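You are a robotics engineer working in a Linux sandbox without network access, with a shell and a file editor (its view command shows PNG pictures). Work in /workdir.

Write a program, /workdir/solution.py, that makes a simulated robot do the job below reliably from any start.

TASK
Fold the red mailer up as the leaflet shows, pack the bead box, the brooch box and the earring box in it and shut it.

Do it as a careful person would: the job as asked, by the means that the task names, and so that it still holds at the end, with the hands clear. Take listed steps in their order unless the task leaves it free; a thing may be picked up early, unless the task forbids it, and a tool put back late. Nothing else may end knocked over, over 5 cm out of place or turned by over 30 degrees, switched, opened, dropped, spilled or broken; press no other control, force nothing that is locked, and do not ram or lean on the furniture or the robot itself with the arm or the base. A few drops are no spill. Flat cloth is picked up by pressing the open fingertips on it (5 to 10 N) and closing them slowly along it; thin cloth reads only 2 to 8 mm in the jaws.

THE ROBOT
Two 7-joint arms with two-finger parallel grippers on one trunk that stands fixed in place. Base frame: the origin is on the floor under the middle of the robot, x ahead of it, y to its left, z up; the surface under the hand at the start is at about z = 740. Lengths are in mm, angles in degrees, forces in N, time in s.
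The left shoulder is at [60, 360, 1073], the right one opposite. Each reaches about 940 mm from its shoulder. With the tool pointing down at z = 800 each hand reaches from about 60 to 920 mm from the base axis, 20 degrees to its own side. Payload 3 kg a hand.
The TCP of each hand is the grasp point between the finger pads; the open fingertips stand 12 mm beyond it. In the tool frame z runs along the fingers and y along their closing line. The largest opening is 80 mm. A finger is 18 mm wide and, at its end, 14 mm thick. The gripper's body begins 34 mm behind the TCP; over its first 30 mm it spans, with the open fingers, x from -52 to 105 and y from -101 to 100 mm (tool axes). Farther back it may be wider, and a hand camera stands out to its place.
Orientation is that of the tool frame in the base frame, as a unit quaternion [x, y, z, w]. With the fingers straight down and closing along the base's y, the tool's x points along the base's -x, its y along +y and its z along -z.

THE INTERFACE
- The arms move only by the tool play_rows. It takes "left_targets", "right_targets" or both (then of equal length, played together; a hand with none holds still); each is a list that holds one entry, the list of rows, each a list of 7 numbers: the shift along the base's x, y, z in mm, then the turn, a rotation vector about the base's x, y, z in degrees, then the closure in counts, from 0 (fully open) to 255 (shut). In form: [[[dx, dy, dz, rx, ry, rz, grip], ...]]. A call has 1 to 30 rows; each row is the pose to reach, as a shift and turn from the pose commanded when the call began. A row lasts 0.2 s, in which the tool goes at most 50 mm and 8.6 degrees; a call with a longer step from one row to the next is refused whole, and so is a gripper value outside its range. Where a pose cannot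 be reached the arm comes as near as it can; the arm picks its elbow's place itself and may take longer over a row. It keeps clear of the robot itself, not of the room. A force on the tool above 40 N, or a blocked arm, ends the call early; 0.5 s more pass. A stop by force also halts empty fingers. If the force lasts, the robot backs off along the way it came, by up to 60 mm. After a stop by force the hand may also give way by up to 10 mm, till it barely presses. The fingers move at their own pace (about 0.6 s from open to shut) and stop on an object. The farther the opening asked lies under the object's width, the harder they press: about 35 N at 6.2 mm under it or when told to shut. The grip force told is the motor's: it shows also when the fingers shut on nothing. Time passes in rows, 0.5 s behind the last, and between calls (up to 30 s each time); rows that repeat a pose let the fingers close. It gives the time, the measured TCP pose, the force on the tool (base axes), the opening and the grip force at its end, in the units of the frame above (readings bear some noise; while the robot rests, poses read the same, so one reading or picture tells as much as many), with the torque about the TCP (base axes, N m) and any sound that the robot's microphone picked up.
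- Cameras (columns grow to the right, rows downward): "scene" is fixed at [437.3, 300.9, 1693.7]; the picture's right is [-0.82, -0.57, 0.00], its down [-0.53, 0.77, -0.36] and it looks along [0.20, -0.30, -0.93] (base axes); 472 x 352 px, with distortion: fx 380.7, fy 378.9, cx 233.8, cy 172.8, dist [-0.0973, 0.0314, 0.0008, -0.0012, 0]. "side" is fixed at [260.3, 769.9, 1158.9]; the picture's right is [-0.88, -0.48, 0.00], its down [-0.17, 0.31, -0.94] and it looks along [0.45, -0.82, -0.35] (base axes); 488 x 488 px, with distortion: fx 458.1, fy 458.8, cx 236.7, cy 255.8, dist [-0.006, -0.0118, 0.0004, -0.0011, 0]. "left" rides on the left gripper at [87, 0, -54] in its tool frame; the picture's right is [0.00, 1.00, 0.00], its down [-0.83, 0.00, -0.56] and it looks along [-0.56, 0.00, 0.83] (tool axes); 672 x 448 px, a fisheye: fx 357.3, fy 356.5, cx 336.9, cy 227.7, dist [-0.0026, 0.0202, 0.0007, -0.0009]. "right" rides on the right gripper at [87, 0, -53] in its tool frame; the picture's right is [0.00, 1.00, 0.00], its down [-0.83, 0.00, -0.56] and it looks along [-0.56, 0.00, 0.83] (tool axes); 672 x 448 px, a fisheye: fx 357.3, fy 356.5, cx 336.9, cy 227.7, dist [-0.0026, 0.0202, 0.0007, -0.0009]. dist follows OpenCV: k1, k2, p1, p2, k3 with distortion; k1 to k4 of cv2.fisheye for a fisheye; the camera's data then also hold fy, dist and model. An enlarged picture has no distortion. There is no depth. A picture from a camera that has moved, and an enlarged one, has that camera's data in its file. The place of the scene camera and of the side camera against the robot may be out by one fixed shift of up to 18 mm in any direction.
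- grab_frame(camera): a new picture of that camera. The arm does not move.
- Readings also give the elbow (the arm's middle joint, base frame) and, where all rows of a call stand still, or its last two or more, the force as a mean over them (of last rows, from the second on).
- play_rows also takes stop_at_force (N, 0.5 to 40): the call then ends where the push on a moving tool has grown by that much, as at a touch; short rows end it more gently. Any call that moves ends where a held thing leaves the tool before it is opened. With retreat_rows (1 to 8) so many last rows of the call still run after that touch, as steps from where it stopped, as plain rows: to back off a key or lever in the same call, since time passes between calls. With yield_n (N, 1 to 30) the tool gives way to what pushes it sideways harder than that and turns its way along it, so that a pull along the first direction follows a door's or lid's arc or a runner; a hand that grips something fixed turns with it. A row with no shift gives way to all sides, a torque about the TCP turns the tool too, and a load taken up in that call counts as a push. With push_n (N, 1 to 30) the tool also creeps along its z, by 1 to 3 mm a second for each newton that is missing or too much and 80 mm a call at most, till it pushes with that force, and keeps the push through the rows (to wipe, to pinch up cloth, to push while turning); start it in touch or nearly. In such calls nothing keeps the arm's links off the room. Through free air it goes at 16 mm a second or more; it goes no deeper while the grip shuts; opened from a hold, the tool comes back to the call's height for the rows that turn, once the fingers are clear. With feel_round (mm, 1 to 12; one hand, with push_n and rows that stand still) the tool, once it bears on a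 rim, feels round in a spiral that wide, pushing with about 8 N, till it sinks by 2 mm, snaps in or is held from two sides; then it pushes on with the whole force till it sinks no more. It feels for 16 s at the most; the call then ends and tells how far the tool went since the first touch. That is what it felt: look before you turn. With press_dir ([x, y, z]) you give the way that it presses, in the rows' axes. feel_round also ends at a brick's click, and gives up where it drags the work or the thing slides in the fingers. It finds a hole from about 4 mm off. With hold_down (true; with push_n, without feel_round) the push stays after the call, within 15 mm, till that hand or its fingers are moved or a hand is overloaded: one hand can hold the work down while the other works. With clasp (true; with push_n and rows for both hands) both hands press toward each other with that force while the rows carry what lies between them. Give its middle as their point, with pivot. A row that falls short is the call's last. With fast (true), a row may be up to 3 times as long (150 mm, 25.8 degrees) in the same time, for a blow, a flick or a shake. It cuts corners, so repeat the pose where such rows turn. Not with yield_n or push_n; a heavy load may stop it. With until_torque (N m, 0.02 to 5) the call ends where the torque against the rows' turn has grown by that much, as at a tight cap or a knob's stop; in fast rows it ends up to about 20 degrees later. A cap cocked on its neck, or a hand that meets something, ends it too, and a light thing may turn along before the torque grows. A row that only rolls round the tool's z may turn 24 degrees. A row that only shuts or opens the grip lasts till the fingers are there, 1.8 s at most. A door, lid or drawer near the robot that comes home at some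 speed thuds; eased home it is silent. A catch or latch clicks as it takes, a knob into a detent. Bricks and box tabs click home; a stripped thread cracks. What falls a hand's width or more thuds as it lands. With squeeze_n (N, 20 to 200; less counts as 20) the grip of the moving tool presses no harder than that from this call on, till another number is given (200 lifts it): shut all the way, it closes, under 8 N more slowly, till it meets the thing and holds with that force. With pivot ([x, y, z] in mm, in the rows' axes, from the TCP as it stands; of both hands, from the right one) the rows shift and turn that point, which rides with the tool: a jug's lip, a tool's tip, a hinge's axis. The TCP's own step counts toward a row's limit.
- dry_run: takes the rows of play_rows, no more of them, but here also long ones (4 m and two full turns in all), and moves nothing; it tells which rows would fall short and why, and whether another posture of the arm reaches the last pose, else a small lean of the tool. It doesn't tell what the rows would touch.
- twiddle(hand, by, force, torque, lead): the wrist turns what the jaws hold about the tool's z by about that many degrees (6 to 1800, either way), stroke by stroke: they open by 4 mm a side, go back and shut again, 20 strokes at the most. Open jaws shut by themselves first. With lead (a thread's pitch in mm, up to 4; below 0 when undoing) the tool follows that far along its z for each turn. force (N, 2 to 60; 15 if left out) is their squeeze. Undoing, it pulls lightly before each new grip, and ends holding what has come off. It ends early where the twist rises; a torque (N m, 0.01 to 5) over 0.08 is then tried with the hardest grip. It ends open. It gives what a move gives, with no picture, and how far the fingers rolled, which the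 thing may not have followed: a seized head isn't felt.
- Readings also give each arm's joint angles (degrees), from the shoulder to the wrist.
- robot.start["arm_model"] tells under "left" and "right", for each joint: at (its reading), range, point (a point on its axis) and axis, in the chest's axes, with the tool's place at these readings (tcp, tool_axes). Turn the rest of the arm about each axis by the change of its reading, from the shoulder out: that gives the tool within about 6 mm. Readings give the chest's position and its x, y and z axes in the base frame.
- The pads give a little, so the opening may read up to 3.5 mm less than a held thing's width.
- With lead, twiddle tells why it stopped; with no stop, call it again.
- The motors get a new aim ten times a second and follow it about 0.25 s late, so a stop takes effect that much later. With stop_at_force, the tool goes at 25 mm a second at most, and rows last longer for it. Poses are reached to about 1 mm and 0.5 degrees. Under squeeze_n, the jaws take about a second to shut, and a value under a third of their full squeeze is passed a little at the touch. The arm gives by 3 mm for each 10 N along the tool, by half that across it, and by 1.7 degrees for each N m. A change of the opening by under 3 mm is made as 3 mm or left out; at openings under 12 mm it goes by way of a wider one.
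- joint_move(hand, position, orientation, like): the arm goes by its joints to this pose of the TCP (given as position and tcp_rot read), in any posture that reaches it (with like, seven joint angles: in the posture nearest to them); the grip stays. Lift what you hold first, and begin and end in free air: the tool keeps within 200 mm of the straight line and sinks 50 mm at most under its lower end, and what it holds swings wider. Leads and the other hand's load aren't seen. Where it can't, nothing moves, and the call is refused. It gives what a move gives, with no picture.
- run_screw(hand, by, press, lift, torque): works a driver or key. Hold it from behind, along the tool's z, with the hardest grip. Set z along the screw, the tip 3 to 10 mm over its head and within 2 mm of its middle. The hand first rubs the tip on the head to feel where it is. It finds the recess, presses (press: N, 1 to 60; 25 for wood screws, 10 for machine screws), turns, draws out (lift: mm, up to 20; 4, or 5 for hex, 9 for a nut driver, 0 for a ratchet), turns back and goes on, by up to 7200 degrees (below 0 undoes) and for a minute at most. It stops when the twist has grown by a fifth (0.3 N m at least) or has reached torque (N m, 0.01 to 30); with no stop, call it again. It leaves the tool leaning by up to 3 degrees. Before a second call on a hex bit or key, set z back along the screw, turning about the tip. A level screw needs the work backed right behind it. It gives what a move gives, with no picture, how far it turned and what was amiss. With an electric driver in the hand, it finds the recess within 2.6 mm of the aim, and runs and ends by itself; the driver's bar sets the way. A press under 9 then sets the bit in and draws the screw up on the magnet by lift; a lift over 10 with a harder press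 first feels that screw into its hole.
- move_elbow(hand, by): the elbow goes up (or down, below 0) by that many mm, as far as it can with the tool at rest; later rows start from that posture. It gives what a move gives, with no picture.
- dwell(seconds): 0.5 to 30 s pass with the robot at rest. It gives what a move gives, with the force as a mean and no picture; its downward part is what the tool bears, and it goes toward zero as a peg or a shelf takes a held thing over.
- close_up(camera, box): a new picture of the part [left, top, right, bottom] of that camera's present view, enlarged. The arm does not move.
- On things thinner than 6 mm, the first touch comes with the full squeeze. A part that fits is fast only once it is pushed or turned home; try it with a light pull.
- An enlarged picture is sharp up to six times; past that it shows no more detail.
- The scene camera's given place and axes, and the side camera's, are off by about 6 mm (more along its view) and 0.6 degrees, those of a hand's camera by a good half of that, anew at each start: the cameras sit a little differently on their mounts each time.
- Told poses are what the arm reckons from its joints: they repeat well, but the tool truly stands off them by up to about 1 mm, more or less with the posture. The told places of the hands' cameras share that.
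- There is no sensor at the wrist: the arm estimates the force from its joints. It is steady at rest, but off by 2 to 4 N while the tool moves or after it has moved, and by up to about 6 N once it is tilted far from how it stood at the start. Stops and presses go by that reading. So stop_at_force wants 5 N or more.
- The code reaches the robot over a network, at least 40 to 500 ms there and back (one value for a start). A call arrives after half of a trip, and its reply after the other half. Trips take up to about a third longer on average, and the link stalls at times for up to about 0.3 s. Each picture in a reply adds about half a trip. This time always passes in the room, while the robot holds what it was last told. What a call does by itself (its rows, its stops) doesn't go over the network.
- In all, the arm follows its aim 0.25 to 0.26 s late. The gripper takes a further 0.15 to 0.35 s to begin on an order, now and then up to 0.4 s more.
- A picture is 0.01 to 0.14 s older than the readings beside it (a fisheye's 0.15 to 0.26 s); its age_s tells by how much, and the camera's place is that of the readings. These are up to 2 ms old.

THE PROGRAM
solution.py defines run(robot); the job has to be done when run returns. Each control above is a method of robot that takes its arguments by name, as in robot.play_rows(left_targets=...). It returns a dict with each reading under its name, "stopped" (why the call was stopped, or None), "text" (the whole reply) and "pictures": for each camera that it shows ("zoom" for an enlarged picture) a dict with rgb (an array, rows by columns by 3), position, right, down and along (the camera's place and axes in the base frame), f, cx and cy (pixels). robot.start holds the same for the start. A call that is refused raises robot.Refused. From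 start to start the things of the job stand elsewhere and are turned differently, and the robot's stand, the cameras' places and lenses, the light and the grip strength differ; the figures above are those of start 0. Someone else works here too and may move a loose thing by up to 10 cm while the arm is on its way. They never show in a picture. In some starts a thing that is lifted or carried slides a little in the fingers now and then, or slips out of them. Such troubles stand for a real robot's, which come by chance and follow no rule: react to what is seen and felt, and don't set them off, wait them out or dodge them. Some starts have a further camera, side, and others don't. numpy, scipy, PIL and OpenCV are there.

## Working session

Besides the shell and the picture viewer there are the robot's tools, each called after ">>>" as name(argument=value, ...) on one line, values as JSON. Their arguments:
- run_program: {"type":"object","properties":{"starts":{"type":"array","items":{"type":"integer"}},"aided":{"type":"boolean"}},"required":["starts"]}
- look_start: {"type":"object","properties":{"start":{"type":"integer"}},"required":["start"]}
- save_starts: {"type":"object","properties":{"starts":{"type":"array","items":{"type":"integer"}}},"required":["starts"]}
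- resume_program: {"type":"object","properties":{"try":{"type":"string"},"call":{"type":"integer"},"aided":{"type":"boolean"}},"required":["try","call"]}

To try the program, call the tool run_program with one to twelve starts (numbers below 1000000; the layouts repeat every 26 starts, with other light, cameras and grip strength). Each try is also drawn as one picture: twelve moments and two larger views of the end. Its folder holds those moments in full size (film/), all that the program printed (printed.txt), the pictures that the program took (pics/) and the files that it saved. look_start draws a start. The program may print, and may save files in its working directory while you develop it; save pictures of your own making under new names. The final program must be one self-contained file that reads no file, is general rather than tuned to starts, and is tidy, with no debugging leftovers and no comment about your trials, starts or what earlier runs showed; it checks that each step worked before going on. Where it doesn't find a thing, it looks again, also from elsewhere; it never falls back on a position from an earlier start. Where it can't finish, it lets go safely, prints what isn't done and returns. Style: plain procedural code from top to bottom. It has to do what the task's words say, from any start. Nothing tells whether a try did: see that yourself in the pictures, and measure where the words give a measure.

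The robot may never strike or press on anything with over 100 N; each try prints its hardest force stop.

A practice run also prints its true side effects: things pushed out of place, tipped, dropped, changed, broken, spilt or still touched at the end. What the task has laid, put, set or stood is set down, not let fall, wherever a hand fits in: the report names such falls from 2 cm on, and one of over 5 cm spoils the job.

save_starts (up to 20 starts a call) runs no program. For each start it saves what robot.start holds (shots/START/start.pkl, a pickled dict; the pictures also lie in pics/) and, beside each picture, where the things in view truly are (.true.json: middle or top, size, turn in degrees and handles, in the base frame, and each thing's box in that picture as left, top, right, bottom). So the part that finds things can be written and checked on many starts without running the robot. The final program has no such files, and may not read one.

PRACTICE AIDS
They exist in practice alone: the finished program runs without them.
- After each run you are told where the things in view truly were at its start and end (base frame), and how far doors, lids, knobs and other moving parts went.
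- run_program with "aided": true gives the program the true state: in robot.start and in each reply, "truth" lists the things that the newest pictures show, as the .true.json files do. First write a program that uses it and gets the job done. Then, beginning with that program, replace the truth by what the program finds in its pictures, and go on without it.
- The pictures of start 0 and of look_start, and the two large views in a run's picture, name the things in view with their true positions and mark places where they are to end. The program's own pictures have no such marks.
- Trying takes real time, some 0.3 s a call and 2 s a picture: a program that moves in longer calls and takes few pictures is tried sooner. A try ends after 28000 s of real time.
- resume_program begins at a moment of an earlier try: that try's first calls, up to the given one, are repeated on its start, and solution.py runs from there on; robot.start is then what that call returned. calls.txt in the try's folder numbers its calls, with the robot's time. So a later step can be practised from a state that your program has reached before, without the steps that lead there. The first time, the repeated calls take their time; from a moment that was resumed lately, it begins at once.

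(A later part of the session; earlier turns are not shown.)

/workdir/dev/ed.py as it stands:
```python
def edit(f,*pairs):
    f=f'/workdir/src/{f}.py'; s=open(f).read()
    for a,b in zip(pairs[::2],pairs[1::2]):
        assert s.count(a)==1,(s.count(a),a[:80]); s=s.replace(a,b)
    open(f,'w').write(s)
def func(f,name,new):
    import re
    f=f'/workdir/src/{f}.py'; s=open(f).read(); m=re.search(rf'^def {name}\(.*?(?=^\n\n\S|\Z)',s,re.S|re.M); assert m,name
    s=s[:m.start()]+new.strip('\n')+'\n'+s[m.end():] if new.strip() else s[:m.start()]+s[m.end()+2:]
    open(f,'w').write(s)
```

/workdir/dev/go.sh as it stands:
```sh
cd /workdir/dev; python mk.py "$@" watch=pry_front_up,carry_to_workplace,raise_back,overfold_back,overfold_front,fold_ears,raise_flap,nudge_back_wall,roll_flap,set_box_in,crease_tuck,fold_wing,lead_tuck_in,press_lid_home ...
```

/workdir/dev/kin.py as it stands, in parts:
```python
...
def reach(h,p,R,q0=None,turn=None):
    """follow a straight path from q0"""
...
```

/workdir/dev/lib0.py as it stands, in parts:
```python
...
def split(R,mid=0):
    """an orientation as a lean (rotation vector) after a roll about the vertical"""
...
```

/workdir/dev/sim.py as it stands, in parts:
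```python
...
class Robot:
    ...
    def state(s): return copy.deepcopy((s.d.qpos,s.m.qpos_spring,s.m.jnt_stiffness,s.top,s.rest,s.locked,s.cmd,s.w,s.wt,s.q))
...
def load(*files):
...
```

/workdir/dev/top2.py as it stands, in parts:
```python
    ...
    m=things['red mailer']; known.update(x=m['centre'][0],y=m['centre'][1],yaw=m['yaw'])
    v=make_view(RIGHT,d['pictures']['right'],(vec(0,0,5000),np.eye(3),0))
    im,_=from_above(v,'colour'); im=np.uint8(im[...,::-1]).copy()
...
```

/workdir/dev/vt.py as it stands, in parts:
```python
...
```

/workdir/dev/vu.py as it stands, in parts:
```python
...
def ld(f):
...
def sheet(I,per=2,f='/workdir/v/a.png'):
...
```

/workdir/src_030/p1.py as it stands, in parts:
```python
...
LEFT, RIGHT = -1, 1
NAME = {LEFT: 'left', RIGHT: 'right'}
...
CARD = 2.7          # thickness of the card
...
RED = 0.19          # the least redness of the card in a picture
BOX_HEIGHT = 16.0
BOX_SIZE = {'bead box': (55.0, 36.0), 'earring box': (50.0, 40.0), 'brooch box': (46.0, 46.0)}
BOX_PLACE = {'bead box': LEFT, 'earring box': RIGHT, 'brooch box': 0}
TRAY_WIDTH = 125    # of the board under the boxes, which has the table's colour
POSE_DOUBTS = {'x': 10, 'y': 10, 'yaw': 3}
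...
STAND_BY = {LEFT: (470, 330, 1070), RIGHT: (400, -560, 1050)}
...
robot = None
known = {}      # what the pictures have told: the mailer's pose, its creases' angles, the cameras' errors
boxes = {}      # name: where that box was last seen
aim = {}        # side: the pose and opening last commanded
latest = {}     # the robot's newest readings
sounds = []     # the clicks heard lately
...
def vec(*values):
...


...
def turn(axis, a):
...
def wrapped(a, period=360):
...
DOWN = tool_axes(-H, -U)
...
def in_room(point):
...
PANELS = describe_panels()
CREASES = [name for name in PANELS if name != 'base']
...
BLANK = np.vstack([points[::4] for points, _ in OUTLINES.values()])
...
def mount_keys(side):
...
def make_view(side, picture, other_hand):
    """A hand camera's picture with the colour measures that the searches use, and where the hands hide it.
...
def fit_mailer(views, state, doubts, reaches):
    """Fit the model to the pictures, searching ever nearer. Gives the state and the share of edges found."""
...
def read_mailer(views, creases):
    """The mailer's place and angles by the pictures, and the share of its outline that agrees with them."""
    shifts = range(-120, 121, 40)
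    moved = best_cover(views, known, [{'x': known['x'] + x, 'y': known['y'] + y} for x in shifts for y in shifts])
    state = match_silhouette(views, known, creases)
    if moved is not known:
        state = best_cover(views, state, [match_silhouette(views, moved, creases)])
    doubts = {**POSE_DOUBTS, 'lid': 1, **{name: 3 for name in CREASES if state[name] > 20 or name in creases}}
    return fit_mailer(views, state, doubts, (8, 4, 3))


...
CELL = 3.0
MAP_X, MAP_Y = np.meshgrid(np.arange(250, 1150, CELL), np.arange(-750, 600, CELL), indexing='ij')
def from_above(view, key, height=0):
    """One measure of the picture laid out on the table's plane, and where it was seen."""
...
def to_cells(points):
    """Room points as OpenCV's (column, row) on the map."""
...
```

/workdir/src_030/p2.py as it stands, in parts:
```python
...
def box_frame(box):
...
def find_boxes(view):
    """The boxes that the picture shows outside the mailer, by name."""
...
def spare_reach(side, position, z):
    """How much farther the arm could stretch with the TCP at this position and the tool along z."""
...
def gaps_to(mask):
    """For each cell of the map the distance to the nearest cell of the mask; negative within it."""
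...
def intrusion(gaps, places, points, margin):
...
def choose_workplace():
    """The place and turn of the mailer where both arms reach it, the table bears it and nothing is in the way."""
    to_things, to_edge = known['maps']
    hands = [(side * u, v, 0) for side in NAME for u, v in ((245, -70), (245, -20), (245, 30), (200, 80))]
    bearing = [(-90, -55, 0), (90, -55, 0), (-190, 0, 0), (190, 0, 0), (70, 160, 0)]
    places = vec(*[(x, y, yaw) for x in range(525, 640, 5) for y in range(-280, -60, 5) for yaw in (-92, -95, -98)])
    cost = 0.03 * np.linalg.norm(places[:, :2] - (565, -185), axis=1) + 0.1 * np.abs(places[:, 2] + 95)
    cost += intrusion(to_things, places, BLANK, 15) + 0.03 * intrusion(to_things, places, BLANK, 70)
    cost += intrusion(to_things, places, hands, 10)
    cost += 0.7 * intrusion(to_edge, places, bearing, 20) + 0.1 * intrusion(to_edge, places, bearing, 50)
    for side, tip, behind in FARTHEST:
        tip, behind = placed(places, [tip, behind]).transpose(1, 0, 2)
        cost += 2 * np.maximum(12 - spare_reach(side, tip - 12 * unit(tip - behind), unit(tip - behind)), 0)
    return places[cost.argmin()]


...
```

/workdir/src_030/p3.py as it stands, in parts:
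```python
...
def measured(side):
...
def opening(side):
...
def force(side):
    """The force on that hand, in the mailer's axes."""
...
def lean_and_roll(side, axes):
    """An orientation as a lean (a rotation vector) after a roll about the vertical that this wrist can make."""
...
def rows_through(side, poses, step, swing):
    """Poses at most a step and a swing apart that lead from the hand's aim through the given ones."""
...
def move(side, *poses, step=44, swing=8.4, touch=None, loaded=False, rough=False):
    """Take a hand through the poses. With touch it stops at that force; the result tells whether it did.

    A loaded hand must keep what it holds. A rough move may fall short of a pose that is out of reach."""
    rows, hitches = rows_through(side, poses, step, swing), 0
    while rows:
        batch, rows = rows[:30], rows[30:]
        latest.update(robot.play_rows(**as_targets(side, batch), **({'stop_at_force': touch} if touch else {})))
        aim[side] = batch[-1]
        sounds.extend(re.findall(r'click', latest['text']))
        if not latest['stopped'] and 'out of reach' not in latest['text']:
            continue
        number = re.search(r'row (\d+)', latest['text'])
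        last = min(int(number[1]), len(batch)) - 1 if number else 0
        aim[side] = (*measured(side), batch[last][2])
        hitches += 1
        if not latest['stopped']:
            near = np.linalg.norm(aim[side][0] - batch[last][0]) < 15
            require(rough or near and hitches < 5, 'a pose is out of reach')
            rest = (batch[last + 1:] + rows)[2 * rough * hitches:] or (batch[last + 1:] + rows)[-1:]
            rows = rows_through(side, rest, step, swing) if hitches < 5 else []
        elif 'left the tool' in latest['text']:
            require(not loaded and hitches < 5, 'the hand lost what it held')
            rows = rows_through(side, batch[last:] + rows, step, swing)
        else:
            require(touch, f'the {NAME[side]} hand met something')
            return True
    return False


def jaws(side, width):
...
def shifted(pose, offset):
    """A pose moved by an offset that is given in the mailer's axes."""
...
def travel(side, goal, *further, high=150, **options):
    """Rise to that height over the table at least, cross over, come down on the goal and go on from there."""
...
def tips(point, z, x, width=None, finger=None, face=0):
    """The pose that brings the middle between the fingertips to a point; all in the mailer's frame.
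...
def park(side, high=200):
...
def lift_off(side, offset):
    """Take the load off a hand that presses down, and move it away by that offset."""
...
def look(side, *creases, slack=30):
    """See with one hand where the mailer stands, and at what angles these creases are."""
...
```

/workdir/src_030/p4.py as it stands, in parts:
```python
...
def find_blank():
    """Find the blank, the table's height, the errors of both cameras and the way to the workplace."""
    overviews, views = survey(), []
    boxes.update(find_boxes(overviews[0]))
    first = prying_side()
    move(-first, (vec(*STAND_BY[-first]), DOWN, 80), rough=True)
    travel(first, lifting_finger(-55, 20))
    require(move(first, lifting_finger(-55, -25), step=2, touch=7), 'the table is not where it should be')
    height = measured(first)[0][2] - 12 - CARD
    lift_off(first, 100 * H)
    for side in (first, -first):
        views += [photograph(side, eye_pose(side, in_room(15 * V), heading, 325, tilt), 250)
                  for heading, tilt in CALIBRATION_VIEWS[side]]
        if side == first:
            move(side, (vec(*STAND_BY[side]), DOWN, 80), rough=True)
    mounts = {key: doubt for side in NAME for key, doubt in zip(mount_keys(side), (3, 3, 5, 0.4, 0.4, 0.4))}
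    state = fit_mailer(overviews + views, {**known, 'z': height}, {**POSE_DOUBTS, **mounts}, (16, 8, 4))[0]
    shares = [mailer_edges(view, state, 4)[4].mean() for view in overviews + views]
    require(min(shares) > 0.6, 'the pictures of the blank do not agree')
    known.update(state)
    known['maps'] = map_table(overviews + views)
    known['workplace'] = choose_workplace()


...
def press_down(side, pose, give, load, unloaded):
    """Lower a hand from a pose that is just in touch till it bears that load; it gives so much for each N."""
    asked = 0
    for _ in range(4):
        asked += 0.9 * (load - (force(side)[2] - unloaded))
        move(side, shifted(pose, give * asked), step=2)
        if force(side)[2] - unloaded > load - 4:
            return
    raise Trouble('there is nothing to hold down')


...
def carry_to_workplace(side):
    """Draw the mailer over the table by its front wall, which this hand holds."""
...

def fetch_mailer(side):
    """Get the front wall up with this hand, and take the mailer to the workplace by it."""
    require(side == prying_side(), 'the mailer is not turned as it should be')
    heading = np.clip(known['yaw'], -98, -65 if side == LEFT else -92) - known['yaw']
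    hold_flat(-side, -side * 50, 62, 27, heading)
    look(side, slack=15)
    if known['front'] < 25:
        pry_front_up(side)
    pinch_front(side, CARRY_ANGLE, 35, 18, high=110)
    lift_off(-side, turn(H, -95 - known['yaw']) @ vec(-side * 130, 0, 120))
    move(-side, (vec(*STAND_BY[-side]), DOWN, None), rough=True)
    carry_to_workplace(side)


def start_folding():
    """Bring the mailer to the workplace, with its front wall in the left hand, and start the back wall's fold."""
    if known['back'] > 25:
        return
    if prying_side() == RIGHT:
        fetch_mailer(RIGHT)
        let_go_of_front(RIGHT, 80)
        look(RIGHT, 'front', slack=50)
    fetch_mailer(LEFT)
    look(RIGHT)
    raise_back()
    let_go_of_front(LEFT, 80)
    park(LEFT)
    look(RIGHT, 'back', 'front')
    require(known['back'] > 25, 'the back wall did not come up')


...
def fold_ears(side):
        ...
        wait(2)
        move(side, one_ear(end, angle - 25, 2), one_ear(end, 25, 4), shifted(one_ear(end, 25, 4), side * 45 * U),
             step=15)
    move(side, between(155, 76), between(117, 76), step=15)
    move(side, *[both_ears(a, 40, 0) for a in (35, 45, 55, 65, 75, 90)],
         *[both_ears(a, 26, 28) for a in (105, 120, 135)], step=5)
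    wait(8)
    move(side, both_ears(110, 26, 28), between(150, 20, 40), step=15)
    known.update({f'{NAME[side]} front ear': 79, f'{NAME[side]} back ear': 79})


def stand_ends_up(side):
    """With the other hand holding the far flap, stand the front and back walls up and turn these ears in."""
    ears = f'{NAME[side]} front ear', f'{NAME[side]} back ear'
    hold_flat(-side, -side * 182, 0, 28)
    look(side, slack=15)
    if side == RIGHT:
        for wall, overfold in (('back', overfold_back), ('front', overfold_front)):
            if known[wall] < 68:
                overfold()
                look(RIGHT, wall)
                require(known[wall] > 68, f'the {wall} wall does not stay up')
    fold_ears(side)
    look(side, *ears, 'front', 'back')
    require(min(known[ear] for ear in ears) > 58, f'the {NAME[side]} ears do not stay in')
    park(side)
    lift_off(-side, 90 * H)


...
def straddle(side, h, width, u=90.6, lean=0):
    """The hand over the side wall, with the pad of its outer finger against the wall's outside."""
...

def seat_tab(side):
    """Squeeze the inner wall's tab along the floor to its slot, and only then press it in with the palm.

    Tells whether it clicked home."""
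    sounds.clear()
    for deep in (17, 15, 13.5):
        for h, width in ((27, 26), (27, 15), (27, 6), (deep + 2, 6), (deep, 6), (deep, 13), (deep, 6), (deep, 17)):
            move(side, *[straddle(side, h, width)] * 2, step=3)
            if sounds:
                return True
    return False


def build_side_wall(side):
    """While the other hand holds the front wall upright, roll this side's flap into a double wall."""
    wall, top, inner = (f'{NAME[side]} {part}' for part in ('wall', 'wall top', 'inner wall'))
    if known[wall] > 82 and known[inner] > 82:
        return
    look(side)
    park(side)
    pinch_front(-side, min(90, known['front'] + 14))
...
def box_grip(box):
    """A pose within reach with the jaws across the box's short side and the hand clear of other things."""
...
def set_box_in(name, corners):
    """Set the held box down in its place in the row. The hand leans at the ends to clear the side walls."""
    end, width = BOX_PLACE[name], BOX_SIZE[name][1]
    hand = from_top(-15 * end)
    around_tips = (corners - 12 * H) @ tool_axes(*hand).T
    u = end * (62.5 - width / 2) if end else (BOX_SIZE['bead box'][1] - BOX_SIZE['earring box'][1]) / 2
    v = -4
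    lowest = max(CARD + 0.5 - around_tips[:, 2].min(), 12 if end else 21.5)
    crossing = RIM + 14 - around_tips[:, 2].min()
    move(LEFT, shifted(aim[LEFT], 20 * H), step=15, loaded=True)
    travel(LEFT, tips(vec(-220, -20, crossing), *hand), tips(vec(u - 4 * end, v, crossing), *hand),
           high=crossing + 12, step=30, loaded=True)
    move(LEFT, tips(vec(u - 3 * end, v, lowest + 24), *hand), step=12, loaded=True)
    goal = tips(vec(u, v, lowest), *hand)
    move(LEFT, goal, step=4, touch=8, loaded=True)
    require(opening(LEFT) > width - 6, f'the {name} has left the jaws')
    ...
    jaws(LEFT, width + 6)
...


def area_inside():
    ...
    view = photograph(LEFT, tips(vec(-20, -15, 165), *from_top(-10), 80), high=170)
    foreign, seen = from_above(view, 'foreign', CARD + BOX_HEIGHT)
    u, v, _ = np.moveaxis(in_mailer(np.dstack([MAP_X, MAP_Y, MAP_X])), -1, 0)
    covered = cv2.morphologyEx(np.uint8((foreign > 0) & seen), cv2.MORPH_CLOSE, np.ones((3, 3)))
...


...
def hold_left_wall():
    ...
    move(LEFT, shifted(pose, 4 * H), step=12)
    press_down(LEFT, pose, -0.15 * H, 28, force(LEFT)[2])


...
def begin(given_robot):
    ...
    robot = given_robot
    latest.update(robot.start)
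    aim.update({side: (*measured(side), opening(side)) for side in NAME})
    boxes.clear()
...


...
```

```bash
cd /workdir; cat dev/kin.py; sed -n '385,400p' runs/030_start50/calls.txt | cut -c1-200; grep -n "def hold_left_wall" -A12 dev/u1.py dev/lib*.py dev/t*.py dev/s*.py 2>/dev/null | head -60
```

```text
from lib0 import *
_S=pickle.load(open('/workdir/shots/0/start.pkl','rb')); AM=_S['arm_model']; CH=A([0,0,1073.])
def _rod(a,t):
    K=A([[0,-a[2],a[1]],[a[2],0,-a[0]],[-a[1],a[0],0]]); return np.eye(3)+np.sin(t)*K+(1-np.cos(t))*K@K
def fk(h,q):
    m=AM[h]; R=np.eye(3); t=CH.copy(); pts=[];ax=[]
    for i in range(7):
        a=unit(m['axis'][i]); p=A(m['point'][i]); pts.append(R@p+t); ax.append(R@a)
        Ri=_rod(a,np.radians(q[i]-m['at'][i])); t=t+R@(p-Ri@p); R=R@Ri
    return R@A(m['tcp'])+t,R@A(m['tool_axes']).T,A(pts),A(ax)
def ik(h,p,R,q0=None,it=60):
    m=AM[h]; lim=A(m['range']); q=A(m['at'] if q0 is None else q0,float).copy(); mid=lim.mean(1); half=(lim[:,1]-lim[:,0])/2
    for k in range(it):
        p1,R1,pts,ax=fk(h,q)
        e=np.r_[(p-p1)/300,Rot.from_matrix(R@R1.T).as_rotvec()]
        J=np.vstack([np.cross(ax,p1-pts).T/300,ax.T])
        n=np.linalg.norm(e); e=e*min(1,0.3/(n+1e-9))
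        Ji=J.T@np.linalg.inv(J@J.T+1e-3*np.eye(6))
        s=(q-mid)/half; g=-0.15*s**7-0.01*s*A([1,0,1,0,1,0,0])
        dq=Ji@e+(np.eye(7)-Ji@J)@g*(k<it-8)
        q=np.clip(q+np.degrees(dq),lim[:,0]+2,lim[:,1]-2)
        if n<1e-3 and k>6: break
    p1,R1,pts,ax=fk(h,q)
    return q,np.linalg.norm(p-p1),np.degrees(Rot.from_matrix(R@R1.T).magnitude()),pts
def reach(h,p,R,q0=None,turn=None):
    """follow a straight path from q0"""
    q=A(AM[h]['at'] if q0 is None else q0,float); p0,R0,_,_=fk(h,q)
    for pp,RR in interp(p0,R0,p,R,nsteps(p0,R0,p,R,80,20)): q,e,er,pts=ik(h,pp,RR,q,12)
    return ik(h,p,R,q)
def show(tag,h,p,R,q0=None):
    q,e,er,pts=reach(h,p,R,q0)
    print(f"{tag:22s}{h[0]} q{np.round(q).astype(int).tolist()} err {e:.0f}/{er:.0f} elbow{np.round(pts[3]).astype(int).tolist()} wrist{np.round(pts[5]).astype(int).tolist()}")
    return q
if __name__=='__main__':
    p,R,pts,ax=fk('right',[-1.6,63.7,30.4,72.3,-15.6,85.0,-154.3]); print(p,Rot.from_matrix(R).as_quat(),pts[3])
    show('t','right',p,R,[10,20,4,110,0,56,-100])
    def pose(pos,az,tilt,cam_up=True):
        d=A([np.cos(np.radians(az)),np.sin(np.radians(az)),0]); z=d*np.sin(np.radians(tilt))+A([0,0,-np.cos(np.radians(tilt))])
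        return A(pos,float),frame(z,(d+[0,0,1e-3]) if cam_up else -d)
    for pos in([520,-200,790],[620,-250,790]):
      for az in(0,45,90,135,180,-45,-90):
        q=None
        # turn first while upright
        for a in np.linspace(180,az if az<=180 else az,6): q=reach('right',*pose(pos,a,1),q)[0]
        for t in (45,70): q=show(f'{pos[0]} az{az} t{t} camup','right',*pose(pos,az,t),q)
    for pos in([520,-100,790],[620,-170,790]):
      for az in(0,-45,-90,-135):
        q=None
        for a in np.linspace(-180,az,6): q=reach('left',*pose(pos,a,1),q)[0]
        for t in (20,45,70): q=show(f'{pos[0]} az{az} t{t} camup','left',*pose(pos,az,t),q)
```

```bash
cd /workdir/dev; cat > b1.py <<'EOF'
from vu import *
import kin
for f in sorted(glob.glob('/workdir/runs/030_start50/v03*_boxes.pkl'))[:4]:
    v=ld(f); b=find_boxes(v); boxes.clear(); boxes.update(b); a=v['aim'][LEFT]
    print(f[-16:], 'aim',a[0].round(),a[1][:,2].round(2),'spare',spare_reach(LEFT,a[0],a[1][:,2]).round(), 'roll',lean_and_roll(LEFT,a[1]))
    p,ax,w=box_grip(b['earring box']); print('  grip',p.round(),ax[:,2].round(2),lean_and_roll(LEFT,ax),[spare_reach(LEFT,p+o,ax[:,2]).round() for o in(0,22*H,-60*ax[:,2])])
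    for o in (-60*ax[:,2],22*H,0):
        q,e,er,pts=kin.reach('left',p+o,ax); print('   ik',q.round(),round(e),round(er))
print(known['x'],known['y'],known['yaw'])
import json
for n in range(26):
    d=pickle.load(open(f'/workdir/shots/{n}/start.pkl','rb')); print(n,np.round(d['chest position'],1),np.round(d['chest axes'][0],3),end=' | ')
print(kin.AM['left'])
EOF
python b1.py
```

```text
/v0309_boxes.pkl aim [806.  93. 934.] [ 0.1  -0.02 -1.  ] spare 32.0 roll (array([-0.9296985 , -5.56016201,  0.        ]), np.float64(-9.651176402651004))
  grip [840.  86. 762.] [ 0.21  0.27 -0.94] (array([ 15.77387108, -12.29573051,   0.        ]), np.float64(52.063589364826214)) [np.float64(-11.0), np.float64(-7.0), np.float64(1.0)]
   ik [ 27.  77.  -6.  34. -15.  66.  83.] 0 0
   ik [ 29.  82. -19.  30.  -1.  64.  79.] 7 0
   ik [ 28.  87. -19.  24.  -0.  65.  80.] 11 0
/v0311_boxes.pkl aim [827.  70. 818.] [ 0.21  0.27 -0.94] spare 2.0 roll (array([ 15.86996707, -12.49532562,   0.        ]), np.float64(52.19298191794593))
  grip [840.  86. 762.] [ 0.21  0.27 -0.94] (array([ 15.81034921, -12.24878996,   0.        ]), np.float64(52.23389552148808)) [np.float64(-11.0), np.float64(-8.0), np.float64(1.0)]
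   ik [ 27.  77.  -6.  33. -15.  66.  83.] 0 0
   ik [ 29.  82. -19.  30.  -1.  64.  80.] 8 0
   ik [ 29.  86. -19.  27.  -0.  64.  80.] 11 0
/v0328_boxes.pkl aim [805.  95. 936.] [ 0.1  -0.02 -0.99] spare 35.0 roll (array([-0.98590046, -6.01191566,  0.        ]), np.float64(-9.994145884585777))
  grip [840.  85. 762.] [ 0.21  0.27 -0.94] (array([ 15.78284638, -12.28420765,   0.        ]), np.float64(52.10543219947044)) [np.float64(-10.0), np.float64(-7.0), np.float64(2.0)]
   ik [ 27.  76.  -6.  35. -15.  66.  83.] 0 0
   ik [ 30.  78. -19.  38.  -1.  60.  80.] 9 0
   ik [ 29.  85. -20.  29.  -0.  62.  80.] 8 1
/v0330_boxes.pkl aim [827.  70. 818.] [ 0.21  0.27 -0.94] spare 2.0 roll (array([ 15.87459878, -12.23967432,   0.        ]), np.float64(52.19298191794587))
  grip [840.  86. 762.] [ 0.21  0.27 -0.94] (array([ 15.83156952, -12.22135034,   0.        ]), np.float64(52.333268400960264)) [np.float64(-11.0), np.float64(-8.0), np.float64(1.0)]
   ik [ 27.  77.  -6.  32. -15.  67.  83.] 0 0
   ik [ 29.  82. -19.  30.  -1.  64.  80.] 8 0
   ik [ 29.  86. -20.  27.   0.  64.  80.] 11 0
638.5462789621802 -161.70543599575421 -98.75613666920114
0 [-1.000e-01 -1.000e-01  1.073e+03] [1. 0. 0.] | 1 [0.000e+00 1.000e-01 1.073e+03] [1. 0. 0.] | 2 [-0.0000e+00  1.0000e-01  1.0731e+03] [1. 0. 0.] | 3 [-1.0000e-01 -1.0000e-01  1.0728e+03] [1. 0. 0.] | 4 [-2.0000e-01  1.0000e-01  1.0729e+03] [1. 0. 0.] | 5 [-1.000e-01 -1.000e-01  1.073e+03] [1. 0. 0.] | 6 [1.0000e-01 1.0000e-01 1.0729e+03] [1. 0. 0.] | 7 [ 0.0000e+00 -1.0000e-01  1.0731e+03] [1. 0. 0.] | 8 [-3.0000e-01 -0.0000e+00  1.0732e+03] [1. 0. 0.] | 9 [-0.000e+00 -2.000e-01  1.073e+03] [1. 0. 0.] | 10 [-1.0000e-01  1.0000e-01  1.0729e+03] [1. 0. 0.] | 11 [-1.000e-01  0.000e+00  1.073e+03] [1. 0. 0.] | 12 [   0.     0.  1072.9]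 [1. 0. 0.] | 13 [-0.0000e+00 -1.0000e-01  1.0728e+03] [1. 0. 0.] | 14 [ 1.000e-01 -1.000e-01  1.073e+03] [1. 0. 0.] | 15 [-1.000e-01 -2.000e-01  1.073e+03] [1. 0. 0.] | 16 [ 2.000e-01 -0.000e+00  1.073e+03] [1. 0. 0.] | 17 [ 0.0000e+00 -1.0000e-01  1.0731e+03] [1. 0. 0.] | 18 [   0.     0.  1073.1] [1. 0. 0.] | 19 [1.000e-01 0.000e+00 1.073e+03] [1. 0. 0.] | 20 [1.0000e-01 1.0000e-01 1.0729e+03] [1. 0. 0.] | 21 [1.0000e-01 1.0000e-01 1.0731e+03] [1. 0. 0.] | 22 [-1.000e-01  0.000e+00  1.073e+03] [1. 0. 0.] | 23 [-0.0000e+00  1.0000e-01  1.0729e+03] [1. 0. 0.] | 24 [  -0.     0.  1073.2] [1. 0. 0.] | 25 [1.0000e-01 1.0000e-01 1.0732e+03] [1. 0. 0.] | {'at': [2.01, -6.08, 3.61, 138.36, 0.52, 47.74, 5.29], 'range': [[-164.0, 164.0], [-99.0, 99.0], [-164.0, 164.0], [6.0, 174.0], [-164.0, 164.0], [-33.0, 179.0], [-209.0, 119.0]], 'point': [[60.0, 360.0, 0.0], [60.0, 360.0, 0.0], [26.5, 361.2, 314.2], [108.2, 353.1, 322.9], [446.3, 321.3, 125.6], [446.3, 321.3, 125.6], [533.8, 313.2, 18.6]], 'axis': [[0.0, 0.0, -1.0], [0.0351, 0.9994, 0.0], [0.1059, -0.0037, -0.9944], [0.0976, 0.9952, 0.0067], [-0.7367, 0.0677, 0.6729], [0.0914, 0.9958, -0.0001], [0.0004, 0.0001, 1.0]], 'slides': [False, False, False, False, False, False, False], 'tcp': [533.8, 313.2, -81.4], 'tool_axes': [[-1.0, -0.0008, 0.0004], [-0.0008, 1.0, -0.0001], [-0.0004, -0.0001, -1.0]]}
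```

```bash
cd /workdir/dev; grep -n "def map_table\|def choose_route\|def back_off\|def move\|def read_mailer\|def area_inside" ../src/*.py; cat vt11.py | head -40; ls ../runs/028_start25 | head -30; python - <<'EOF'
import json,glob
th={}
for f in glob.glob('/workdir/shots/10/pics/*.true.json')+glob.glob('/workdir/shots/24/pics/*.true.json'):
    j=json.load(open(f)); th.update({t['name']:t for t in (j if isinstance(j,list) else j.get('things',[]))})
for k in th:
    if 'mailer ' not in k or 'leaflet' in k: print(k,{a:b for a,b in th[k].items() if a not in('name',)})
EOF
```

```text
../src/p1.py:381:def read_mailer(views, creases):
../src/p2.py:106:def map_table(views):
../src/p2.py:141:def choose_route():
../src/p3.py:55:def move(side, *poses, step=44, swing=8.4, touch=None, loaded=False, rough=False):
../src/p3.py:141:def back_off():
../src/p4.py:461:def area_inside():
from vt import *
I=[]; mt=g['map_table']; K={}
def spy(v): K['m']=mt(v); return K['m']
g['map_table']=spy
for d in sorted(glob.glob('/workdir/runs/028*')):
    known.update(pickle.load(open(d+'/state.pkl','rb'))); im=np.zeros(MAP_X.shape+(3,),np.float32); n=np.zeros(MAP_X.shape)
    views=[ld(f) for f in glob.glob(d+'/survey*')+glob.glob(d+'/cal*.pkl')]
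    for v in views: c,seen=from_above(v,'colour'); im+=c*seen[...,None]; n+=seen
    boxes.clear(); boxes.update(find_boxes(ld(d+'/survey_left.pkl'))); t0=time.time(); route=plan_carry(views); print(d[-2:],len(boxes),route[[5,-1]].round(),round(time.time()-t0,1))
    im=np.uint8(im/np.maximum(n,1)[...,None])[...,::-1].copy()
    for m,col in zip(K['m'],((255,0,255),(255,255,0))): cv2.drawContours(im,cv2.findContours(np.uint8(m<0),cv2.RETR_LIST,1)[0],-1,col)
    for c,col in((route[5],(0,160,0)),(route[-1],(0,255,255))):
        for p in PANELS.values(): cv2.polylines(im,[np.int32(to_cells(np.array(p[3])@turn(H,c[2])[:2,:2].T+c[:2]))],True,col)
    im=im[::-1,::-1].copy(); cv2.putText(im,d[-2:],(3,16),0,0.6,(0,255,255),2); I.append(im)
sheet(I,3)
cal0_left.pkl
cal0_right.pkl
cal1_left.pkl
cal1_right.pkl
cal2_right.pkl
calls.txt
far_be_left.pkl
far_br_left.pkl
far_ea_left.pkl
film
film.png
log.txt
near_be_left.pkl
near_br_left.pkl
near_ea_left.pkl
pics
printed.txt
solution.py
start.pkl
state.pkl
survey_left.pkl
survey_right.pkl
red mailer {'centre': [682.0, -206.0, 741.0], 'size': [176.0, 103.0, 3.0], 'yaw': -129.0, 'tilt': 0, 'foot_top_z': [740.0, 743.0], 'box': [20, 94, 137, 231]}
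bead box {'centre': [711.0, 175.0, 754.0], 'size': [55.0, 36.0, 16.0], 'yaw': 62.0, 'tilt': 0, 'foot_top_z': [746.0, 762.0], 'box': [315, 166, 372, 215]}
brooch box {'centre': [776.0, 132.0, 754.0], 'size': [46.0, 46.0, 16.0], 'yaw': 57.0, 'tilt': 0, 'foot_top_z': [746.0, 762.0], 'box': [283, 212, 334, 259]}
earring box {'centre': [841.0, 90.0, 754.0], 'size': [50.0, 40.0, 16.0], 'yaw': 52.0, 'tilt': 0, 'foot_top_z': [746.0, 762.0], 'box': [255, 254, 304, 295]}
narrow plywood board {'centre': [776.0, 132.0, 743.0], 'size': [130.0, 240.0, 6.0], 'yaw': 57.0, 'tilt': 0, 'foot_top_z': [740.0, 746.0], 'box': [229, 131, 407, 305]}
```

```bash
cd /workdir/dev; cat > e12.py <<'EOF'
from ed import *
edit('p1',"BOX_PLACE = {'bead box': LEFT, 'earring box': RIGHT, 'brooch box': 0}","BOX_PLACE = {'bead box': LEFT, 'brooch box': RIGHT, 'earring box': 0}",
"""    doubts = {**POSE_DOUBTS, 'lid': 1, **{name: 3 for name in CREASES if state[name] > 20 or name in creases}}
    return fit_mailer(views, state, doubts, (8, 4, 3))
""","""    loose = [name for name in CREASES if state[name] > 20 and not name.endswith(('top', 'inner wall'))]
    return fit_mailer(views, state, {**POSE_DOUBTS, 'lid': 1, **dict.fromkeys([*loose, *creases], 3)}, (8, 4, 3))
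""",
"latest = {}     # the robot's newest readings","latest = {}     # the robot's newest readings, and which hand moved last")
func('p2','map_table','''
def under_blank():
    cells = np.zeros(MAP_X.shape, np.uint8)
    for panel in PANELS.values():
        cv2.fillConvexPoly(cells, np.int32(to_cells(np.array([in_room(vec(u, v, 0)) for u, v in panel[3]]))), 1)
    return cells > 0


def map_table(views):
    """Maps of the distance to the nearest thing in the way, to the nearest place off the table and to the cloth."""
    free, floor, blue = np.zeros((3, *MAP_X.shape), bool)
    for view in views:
        darkness, seen = from_above(view, 'darkness')
        coolness, redness = (from_above(view, key)[0] for key in ('coolness', 'redness'))
        free |= seen & np.where(redness > RED, under_blank(), (darkness < 0.35) & (coolness < -0.02))
        floor |= seen & (darkness > 0.45) & (coolness < 0.12)
        blue |= seen & (coolness > 0.18) & (darkness < 0.6)
    free = cv2.morphologyEx(np.uint8(free), cv2.MORPH_CLOSE, np.ones((5, 5))) > 0
    things, cloth = (cv2.morphologyEx(np.uint8(cells & ~free), cv2.MORPH_OPEN, np.ones((5, 5)))
                     for cells in (~floor | blue, blue))
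    centres = [tuple(np.int32(to_cells(box_frame(box)[0])).tolist()) for box in boxes.values()]
    for one in centres:
        for other in centres:
            cv2.line(things, one, other, 1, int(TRAY_WIDTH / CELL))
            cv2.line(cloth, one, other, 0, int(TRAY_WIDTH / CELL))
    known.update({'to things': gaps_to(things > 0), 'to edge': gaps_to(~free), 'to cloth': gaps_to(cloth > 0)})


def spot_on_cloth():
    """If the buffing cloth touches the blank: a point well on the cloth and just off the blank. Otherwise None."""
    to_blank, to_cloth = gaps_to(under_blank()), known['to cloth']
    touching = (np.abs(to_blank) < 4) & (to_cloth < 8)
    if known['back'] > 20 or not touching.any():
        return None
    cost = np.hypot(MAP_X - MAP_X[touching].mean(), MAP_Y - MAP_Y[touching].mean())
    cost += 5 * np.maximum(26 - to_blank, 0) + 3 * np.maximum(20 + to_cloth, 0)
    return vec(MAP_X.flat[cost.argmin()], MAP_Y.flat[cost.argmin()], known['z'])
''')
edit('p2',"    to_things, to_edge = known['maps']\n","    to_things, to_edge = known['to things'], known['to edge']\n")
func('p2','choose_route','''
def choose_route():
    """Places of the mailer on a way to the workplace that leads round the things and well clear of the cloth."""
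    start, goal = vec(known['x'], known['y'], known['yaw']), known['workplace']
    start[2] = goal[2] + wrapped(start[2] - goal[2])
    shares, caught = np.linspace(0, 1, 9)[1:, None], spot_on_cloth() is not None
    routes = []
    for bend in [vec(x, y, 0) for x in range(-120, 61, 20) for y in range(-60, 121, 20)]:
        for first_part in (0, 0.5):
            by = start + (goal - start) * first_part + bend
            route = np.vstack([start + (by - start) * shares, by + (goal - by) * shares])
            cost = intrusion(known['to things'], route, BLANK, 15).mean() + 0.02 * np.linalg.norm(bend) - first_part
            routes.append((cost + caught * 0.15 * intrusion(known['to cloth'], by[None], BLANK, 70)[0], route))
    return min(routes, key=lambda entry: entry[0])[1]
''')
edit('p3',"""    rows, hitches = rows_through(side, poses, step, swing), 0
""","""    rows, hitches = rows_through(side, poses, step, swing), 0
    latest['busy hand'] = side
""")
func('p3','back_off','''
def back_off():
    """Let go with the busy hand and then with the holding one; draw each back the way it points, and up."""
    for side in (latest['busy hand'], -latest['busy hand']):
        position, axes = measured(side)
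        if position[2] < known['z'] + 240:
            move(side, (position + 2 * H, axes, None), step=4, rough=True)
            jaws(side, min(80, max(opening(side) + 8, 30)))
            move(side, (position - 60 * axes[:, 2] + 8 * H, axes, None), step=12, rough=True)
        travel(side, (vec(*STAND_BY[side]), DOWN, None), high=260, rough=True)
''')
edit('p4',"    known['maps'] = map_table(overviews + views)\n","    map_table(overviews + views)\n",
"""    for _ in range(4):
        asked += 0.9""","""    for _ in range(7):
        asked += 0.9""",
"press_down(LEFT, pose, -0.15 * H, 28, force(LEFT)[2])","press_down(LEFT, pose, -0.27 * H, 24, force(LEFT)[2])",
"    latest.update(robot.start)\n","    latest.update(robot.start, **{'busy hand': LEFT})\n",
"""    move(-side, (vec(*STAND_BY[-side]), DOWN, None), rough=True)
    carry_to_workplace(side)
""","""    spot = spot_on_cloth()
    if spot is None:
        move(-side, (vec(*STAND_BY[-side]), DOWN, None), rough=True)
        carry_to_workplace(side)
    else:
        pin_cloth(-side, spot)
        carry_to_workplace(side)
        lift_off(-side, 150 * H)
""",
"def fetch_mailer(side):",'''def pin_cloth(side, spot):
    """Put the shut fingers lightly on the cloth, so that it stays behind when the blank is drawn from under it."""
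    axes = turn(V, -28) @ DOWN
    pose = (spot - 12 * axes[:, 2], axes, 0)
    travel(side, shifted(pose, 55 * H))
    unloaded = force(side)[2]
    move(side, pose, step=4, touch=7)
    press_down(side, (*measured(side), None), -0.3 * H, 11, unloaded)


def fetch_mailer(side):''',
"""    known.update({f'{NAME[side]} front ear': 79, f'{NAME[side]} back ear': 79})
""","""    known.update({f'{NAME[side]} front ear': 79, f'{NAME[side]} back ear': 79, 'front': 74, 'back': 74})
""",
"    look(side, *ears, 'front', 'back')\n","    look(side, *ears)\n",
"    u = end * (62.5 - width / 2) if end else (BOX_SIZE['bead box'][1] - BOX_SIZE['earring box'][1]) / 2\n",
"    u = end * (62.5 - width / 2) if end else -sum(BOX_PLACE[other] * BOX_SIZE[other][1] for other in BOX_SIZE) / 2\n",
"travel(LEFT, tips(vec(-220, -20, crossing), *hand)","travel(LEFT, tips(vec(-245, -20, crossing), *hand)",
"""    foreign, seen = from_above(view, 'foreign', CARD + BOX_HEIGHT)
""","""    park(LEFT)
    foreign, seen = from_above(view, 'foreign', CARD + BOX_HEIGHT)
""")
func('p4','seat_tab','''
def seat_tab(side):
    """Squeeze the inner wall's tab along the floor to its slot, and press it in with the palm while the jaws work.

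    Tells whether it clicked home."""
    def astride(h, width):
        return [straddle(side, h, width, 85.6 + width / 2)] * 2

    sounds.clear()
    for deep in (11.5, 10, 9):
        for width in (26, 15, 7):
            move(side, *[straddle(side, 27, width)] * 2, step=3)
        move(side, *astride(27, 13), step=3)
        for width in (13, 7, 17, 12, 7, 13):
            move(side, *astride(deep, width), step=3, touch=36)
            if sounds:
                return True
        move(side, *astride(27, 13), step=3)
    return False
''')
EOF
python e12.py; cat > m1.py <<'EOF'
from vu import *
import json
def views_of(d):
    out=[]
    for f in sorted(glob.glob(d+'/pics/0[0-2][0-9]_[lr]*.json')):
        n=int(f.split('/')[-1][:3])
        if n==0 or 'true' in f: continue
        j=json.load(open(f)); j['rgb']=cv2.imread(f[:-5]+'.png')[...,::-1]
        j={k:(np.array(x) if isinstance(x,list) else x) for k,x in j.items()}
        out.append(make_view(LEFT if 'left' in f else RIGHT,j,(vec(0,0,5000),np.eye(3),0)))
    return out[:7]
def truth(n):
    th={}
    for f in glob.glob(f'/workdir/shots/{n%26}/pics/*.true.json'):
        j=json.load(open(f)); th.update({t['name']:t for t in (j if isinstance(j,list) else j.get('things',[]))})
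    return th
def setup(n,views=None):
    th=truth(n); known.clear(); known.update(dict.fromkeys(CREASES+mount_keys(LEFT)+mount_keys(RIGHT),0.)); m=th['red mailer']; known.update(z=740.,x=m['centre'][0],y=m['centre'][1],yaw=m['yaw'])
    boxes.clear(); boxes.update({k:dict(name=k,x=th[k]['centre'][0],y=th[k]['centre'][1],z=754.,yaw=th[k]['yaw']) for k in BOX_SIZE if k in th})
    ds=[d for d in sorted(glob.glob('/workdir/runs/0[23][0-9]_start*')) if int(d.split('start')[1])%26==n and int(d.split('/')[-1][:3])>=28]
    if ds: views=views_of(ds[-1])
    else:
        d=pickle.load(open(f'/workdir/shots/{n}/start.pkl','rb')); views=[make_view(s,d['pictures'][NAME[s]],(vec(0,0,5000),np.eye(3),0)) for s in NAME]
    map_table(views); known['workplace']=choose_workplace(); return views,th
if __name__=='__main__':
    I=[]
    for n in map(int,sys.argv[1:]):
        views,th=setup(n); t0=time.time(); route=choose_route(); spot=spot_on_cloth(); print(n,len(views),route[[7,-1]].round().tolist(),spot,round(time.time()-t0,1))
        im=np.zeros(MAP_X.shape+(3,),np.float32); c_=np.zeros(MAP_X.shape)
        for v in views: c,seen=from_above(v,'colour'); im+=c*seen[...,None]; c_+=seen
        im=np.uint8(im/np.maximum(c_,1)[...,None])[...,::-1].copy()
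        for m,col in zip(('to edge','to things','to cloth'),((255,255,0),(255,0,255),(255,0,0))): cv2.drawContours(im,cv2.findContours(np.uint8(known[m]<0),cv2.RETR_LIST,1)[0],-1,col)
        for c,col in((route[7],(0,160,0)),(route[-1],(0,255,255))):
            for p in PANELS.values(): cv2.polylines(im,[np.int32(to_cells(np.array(p[3])@turn(H,c[2])[:2,:2].T+c[:2]))],True,col)
        if spot is not None: cv2.circle(im,np.int32(to_cells(spot)).tolist(),4,(0,0,0),-1)
        im=im[15:285,40:400][::-1,::-1].copy(); cv2.putText(im,str(n),(3,16),0,0.6,(0,255,255),2); I.append(im)
    sheet(I,4)
EOF
python m1.py 1 25 21 18 12 13 24 10 9 5 8 2 14 22 15 17
```

```text
1 7 [[465.0, -66.0, -116.0], [560.0, -165.0, -92.0]] [ 844. -288.  740.] 0.1
25 7 [[534.0, -209.0, -114.0], [560.0, -240.0, -95.0]] [ 826. -444.  740.] 0.1
21 7 [[606.0, -254.0, -101.0], [560.0, -245.0, -95.0]] None 0.1
18 7 [[534.0, -70.0, -111.0], [560.0, -80.0, -95.0]] [ 589. -348.  740.] 0.1
12 7 [[578.0, -278.0, -87.0], [535.0, -260.0, -92.0]] None 0.1
13 7 [[650.0, -208.0, -108.0], [620.0, -175.0, -95.0]] None 0.1
24 7 [[651.0, -190.0, -112.0], [620.0, -175.0, -95.0]] None 0.1
10 7 [[566.0, -149.0, -64.0], [555.0, -160.0, -92.0]] [ 814. -291.  740.] 0.1
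9 7 [[579.0, -158.0, -90.0], [565.0, -185.0, -92.0]] None 0.1
5 2 [[640.0, -164.0, -113.0], [605.0, -195.0, -95.0]] [ 838. -396.  740.] 0.1
8 2 [[610.0, -162.0, -106.0], [590.0, -195.0, -92.0]] None 0.1
2 2 [[676.0, -124.0, -112.0], [615.0, -200.0, -92.0]] [ 814. -438.  740.] 0.1
14 2 [[622.0, -246.0, -104.0], [540.0, -125.0, -92.0]] None 0.1
22 2 [[665.0, -200.0, -108.0], [610.0, -205.0, -92.0]] None 0.1
15 2 [[614.0, -260.0, -86.0], [570.0, -235.0, -92.0]] None 0.1
17 2 [[586.0, -151.0, -102.0], [580.0, -185.0, -95.0]] [ 847. -375.  740.] 0.1
```

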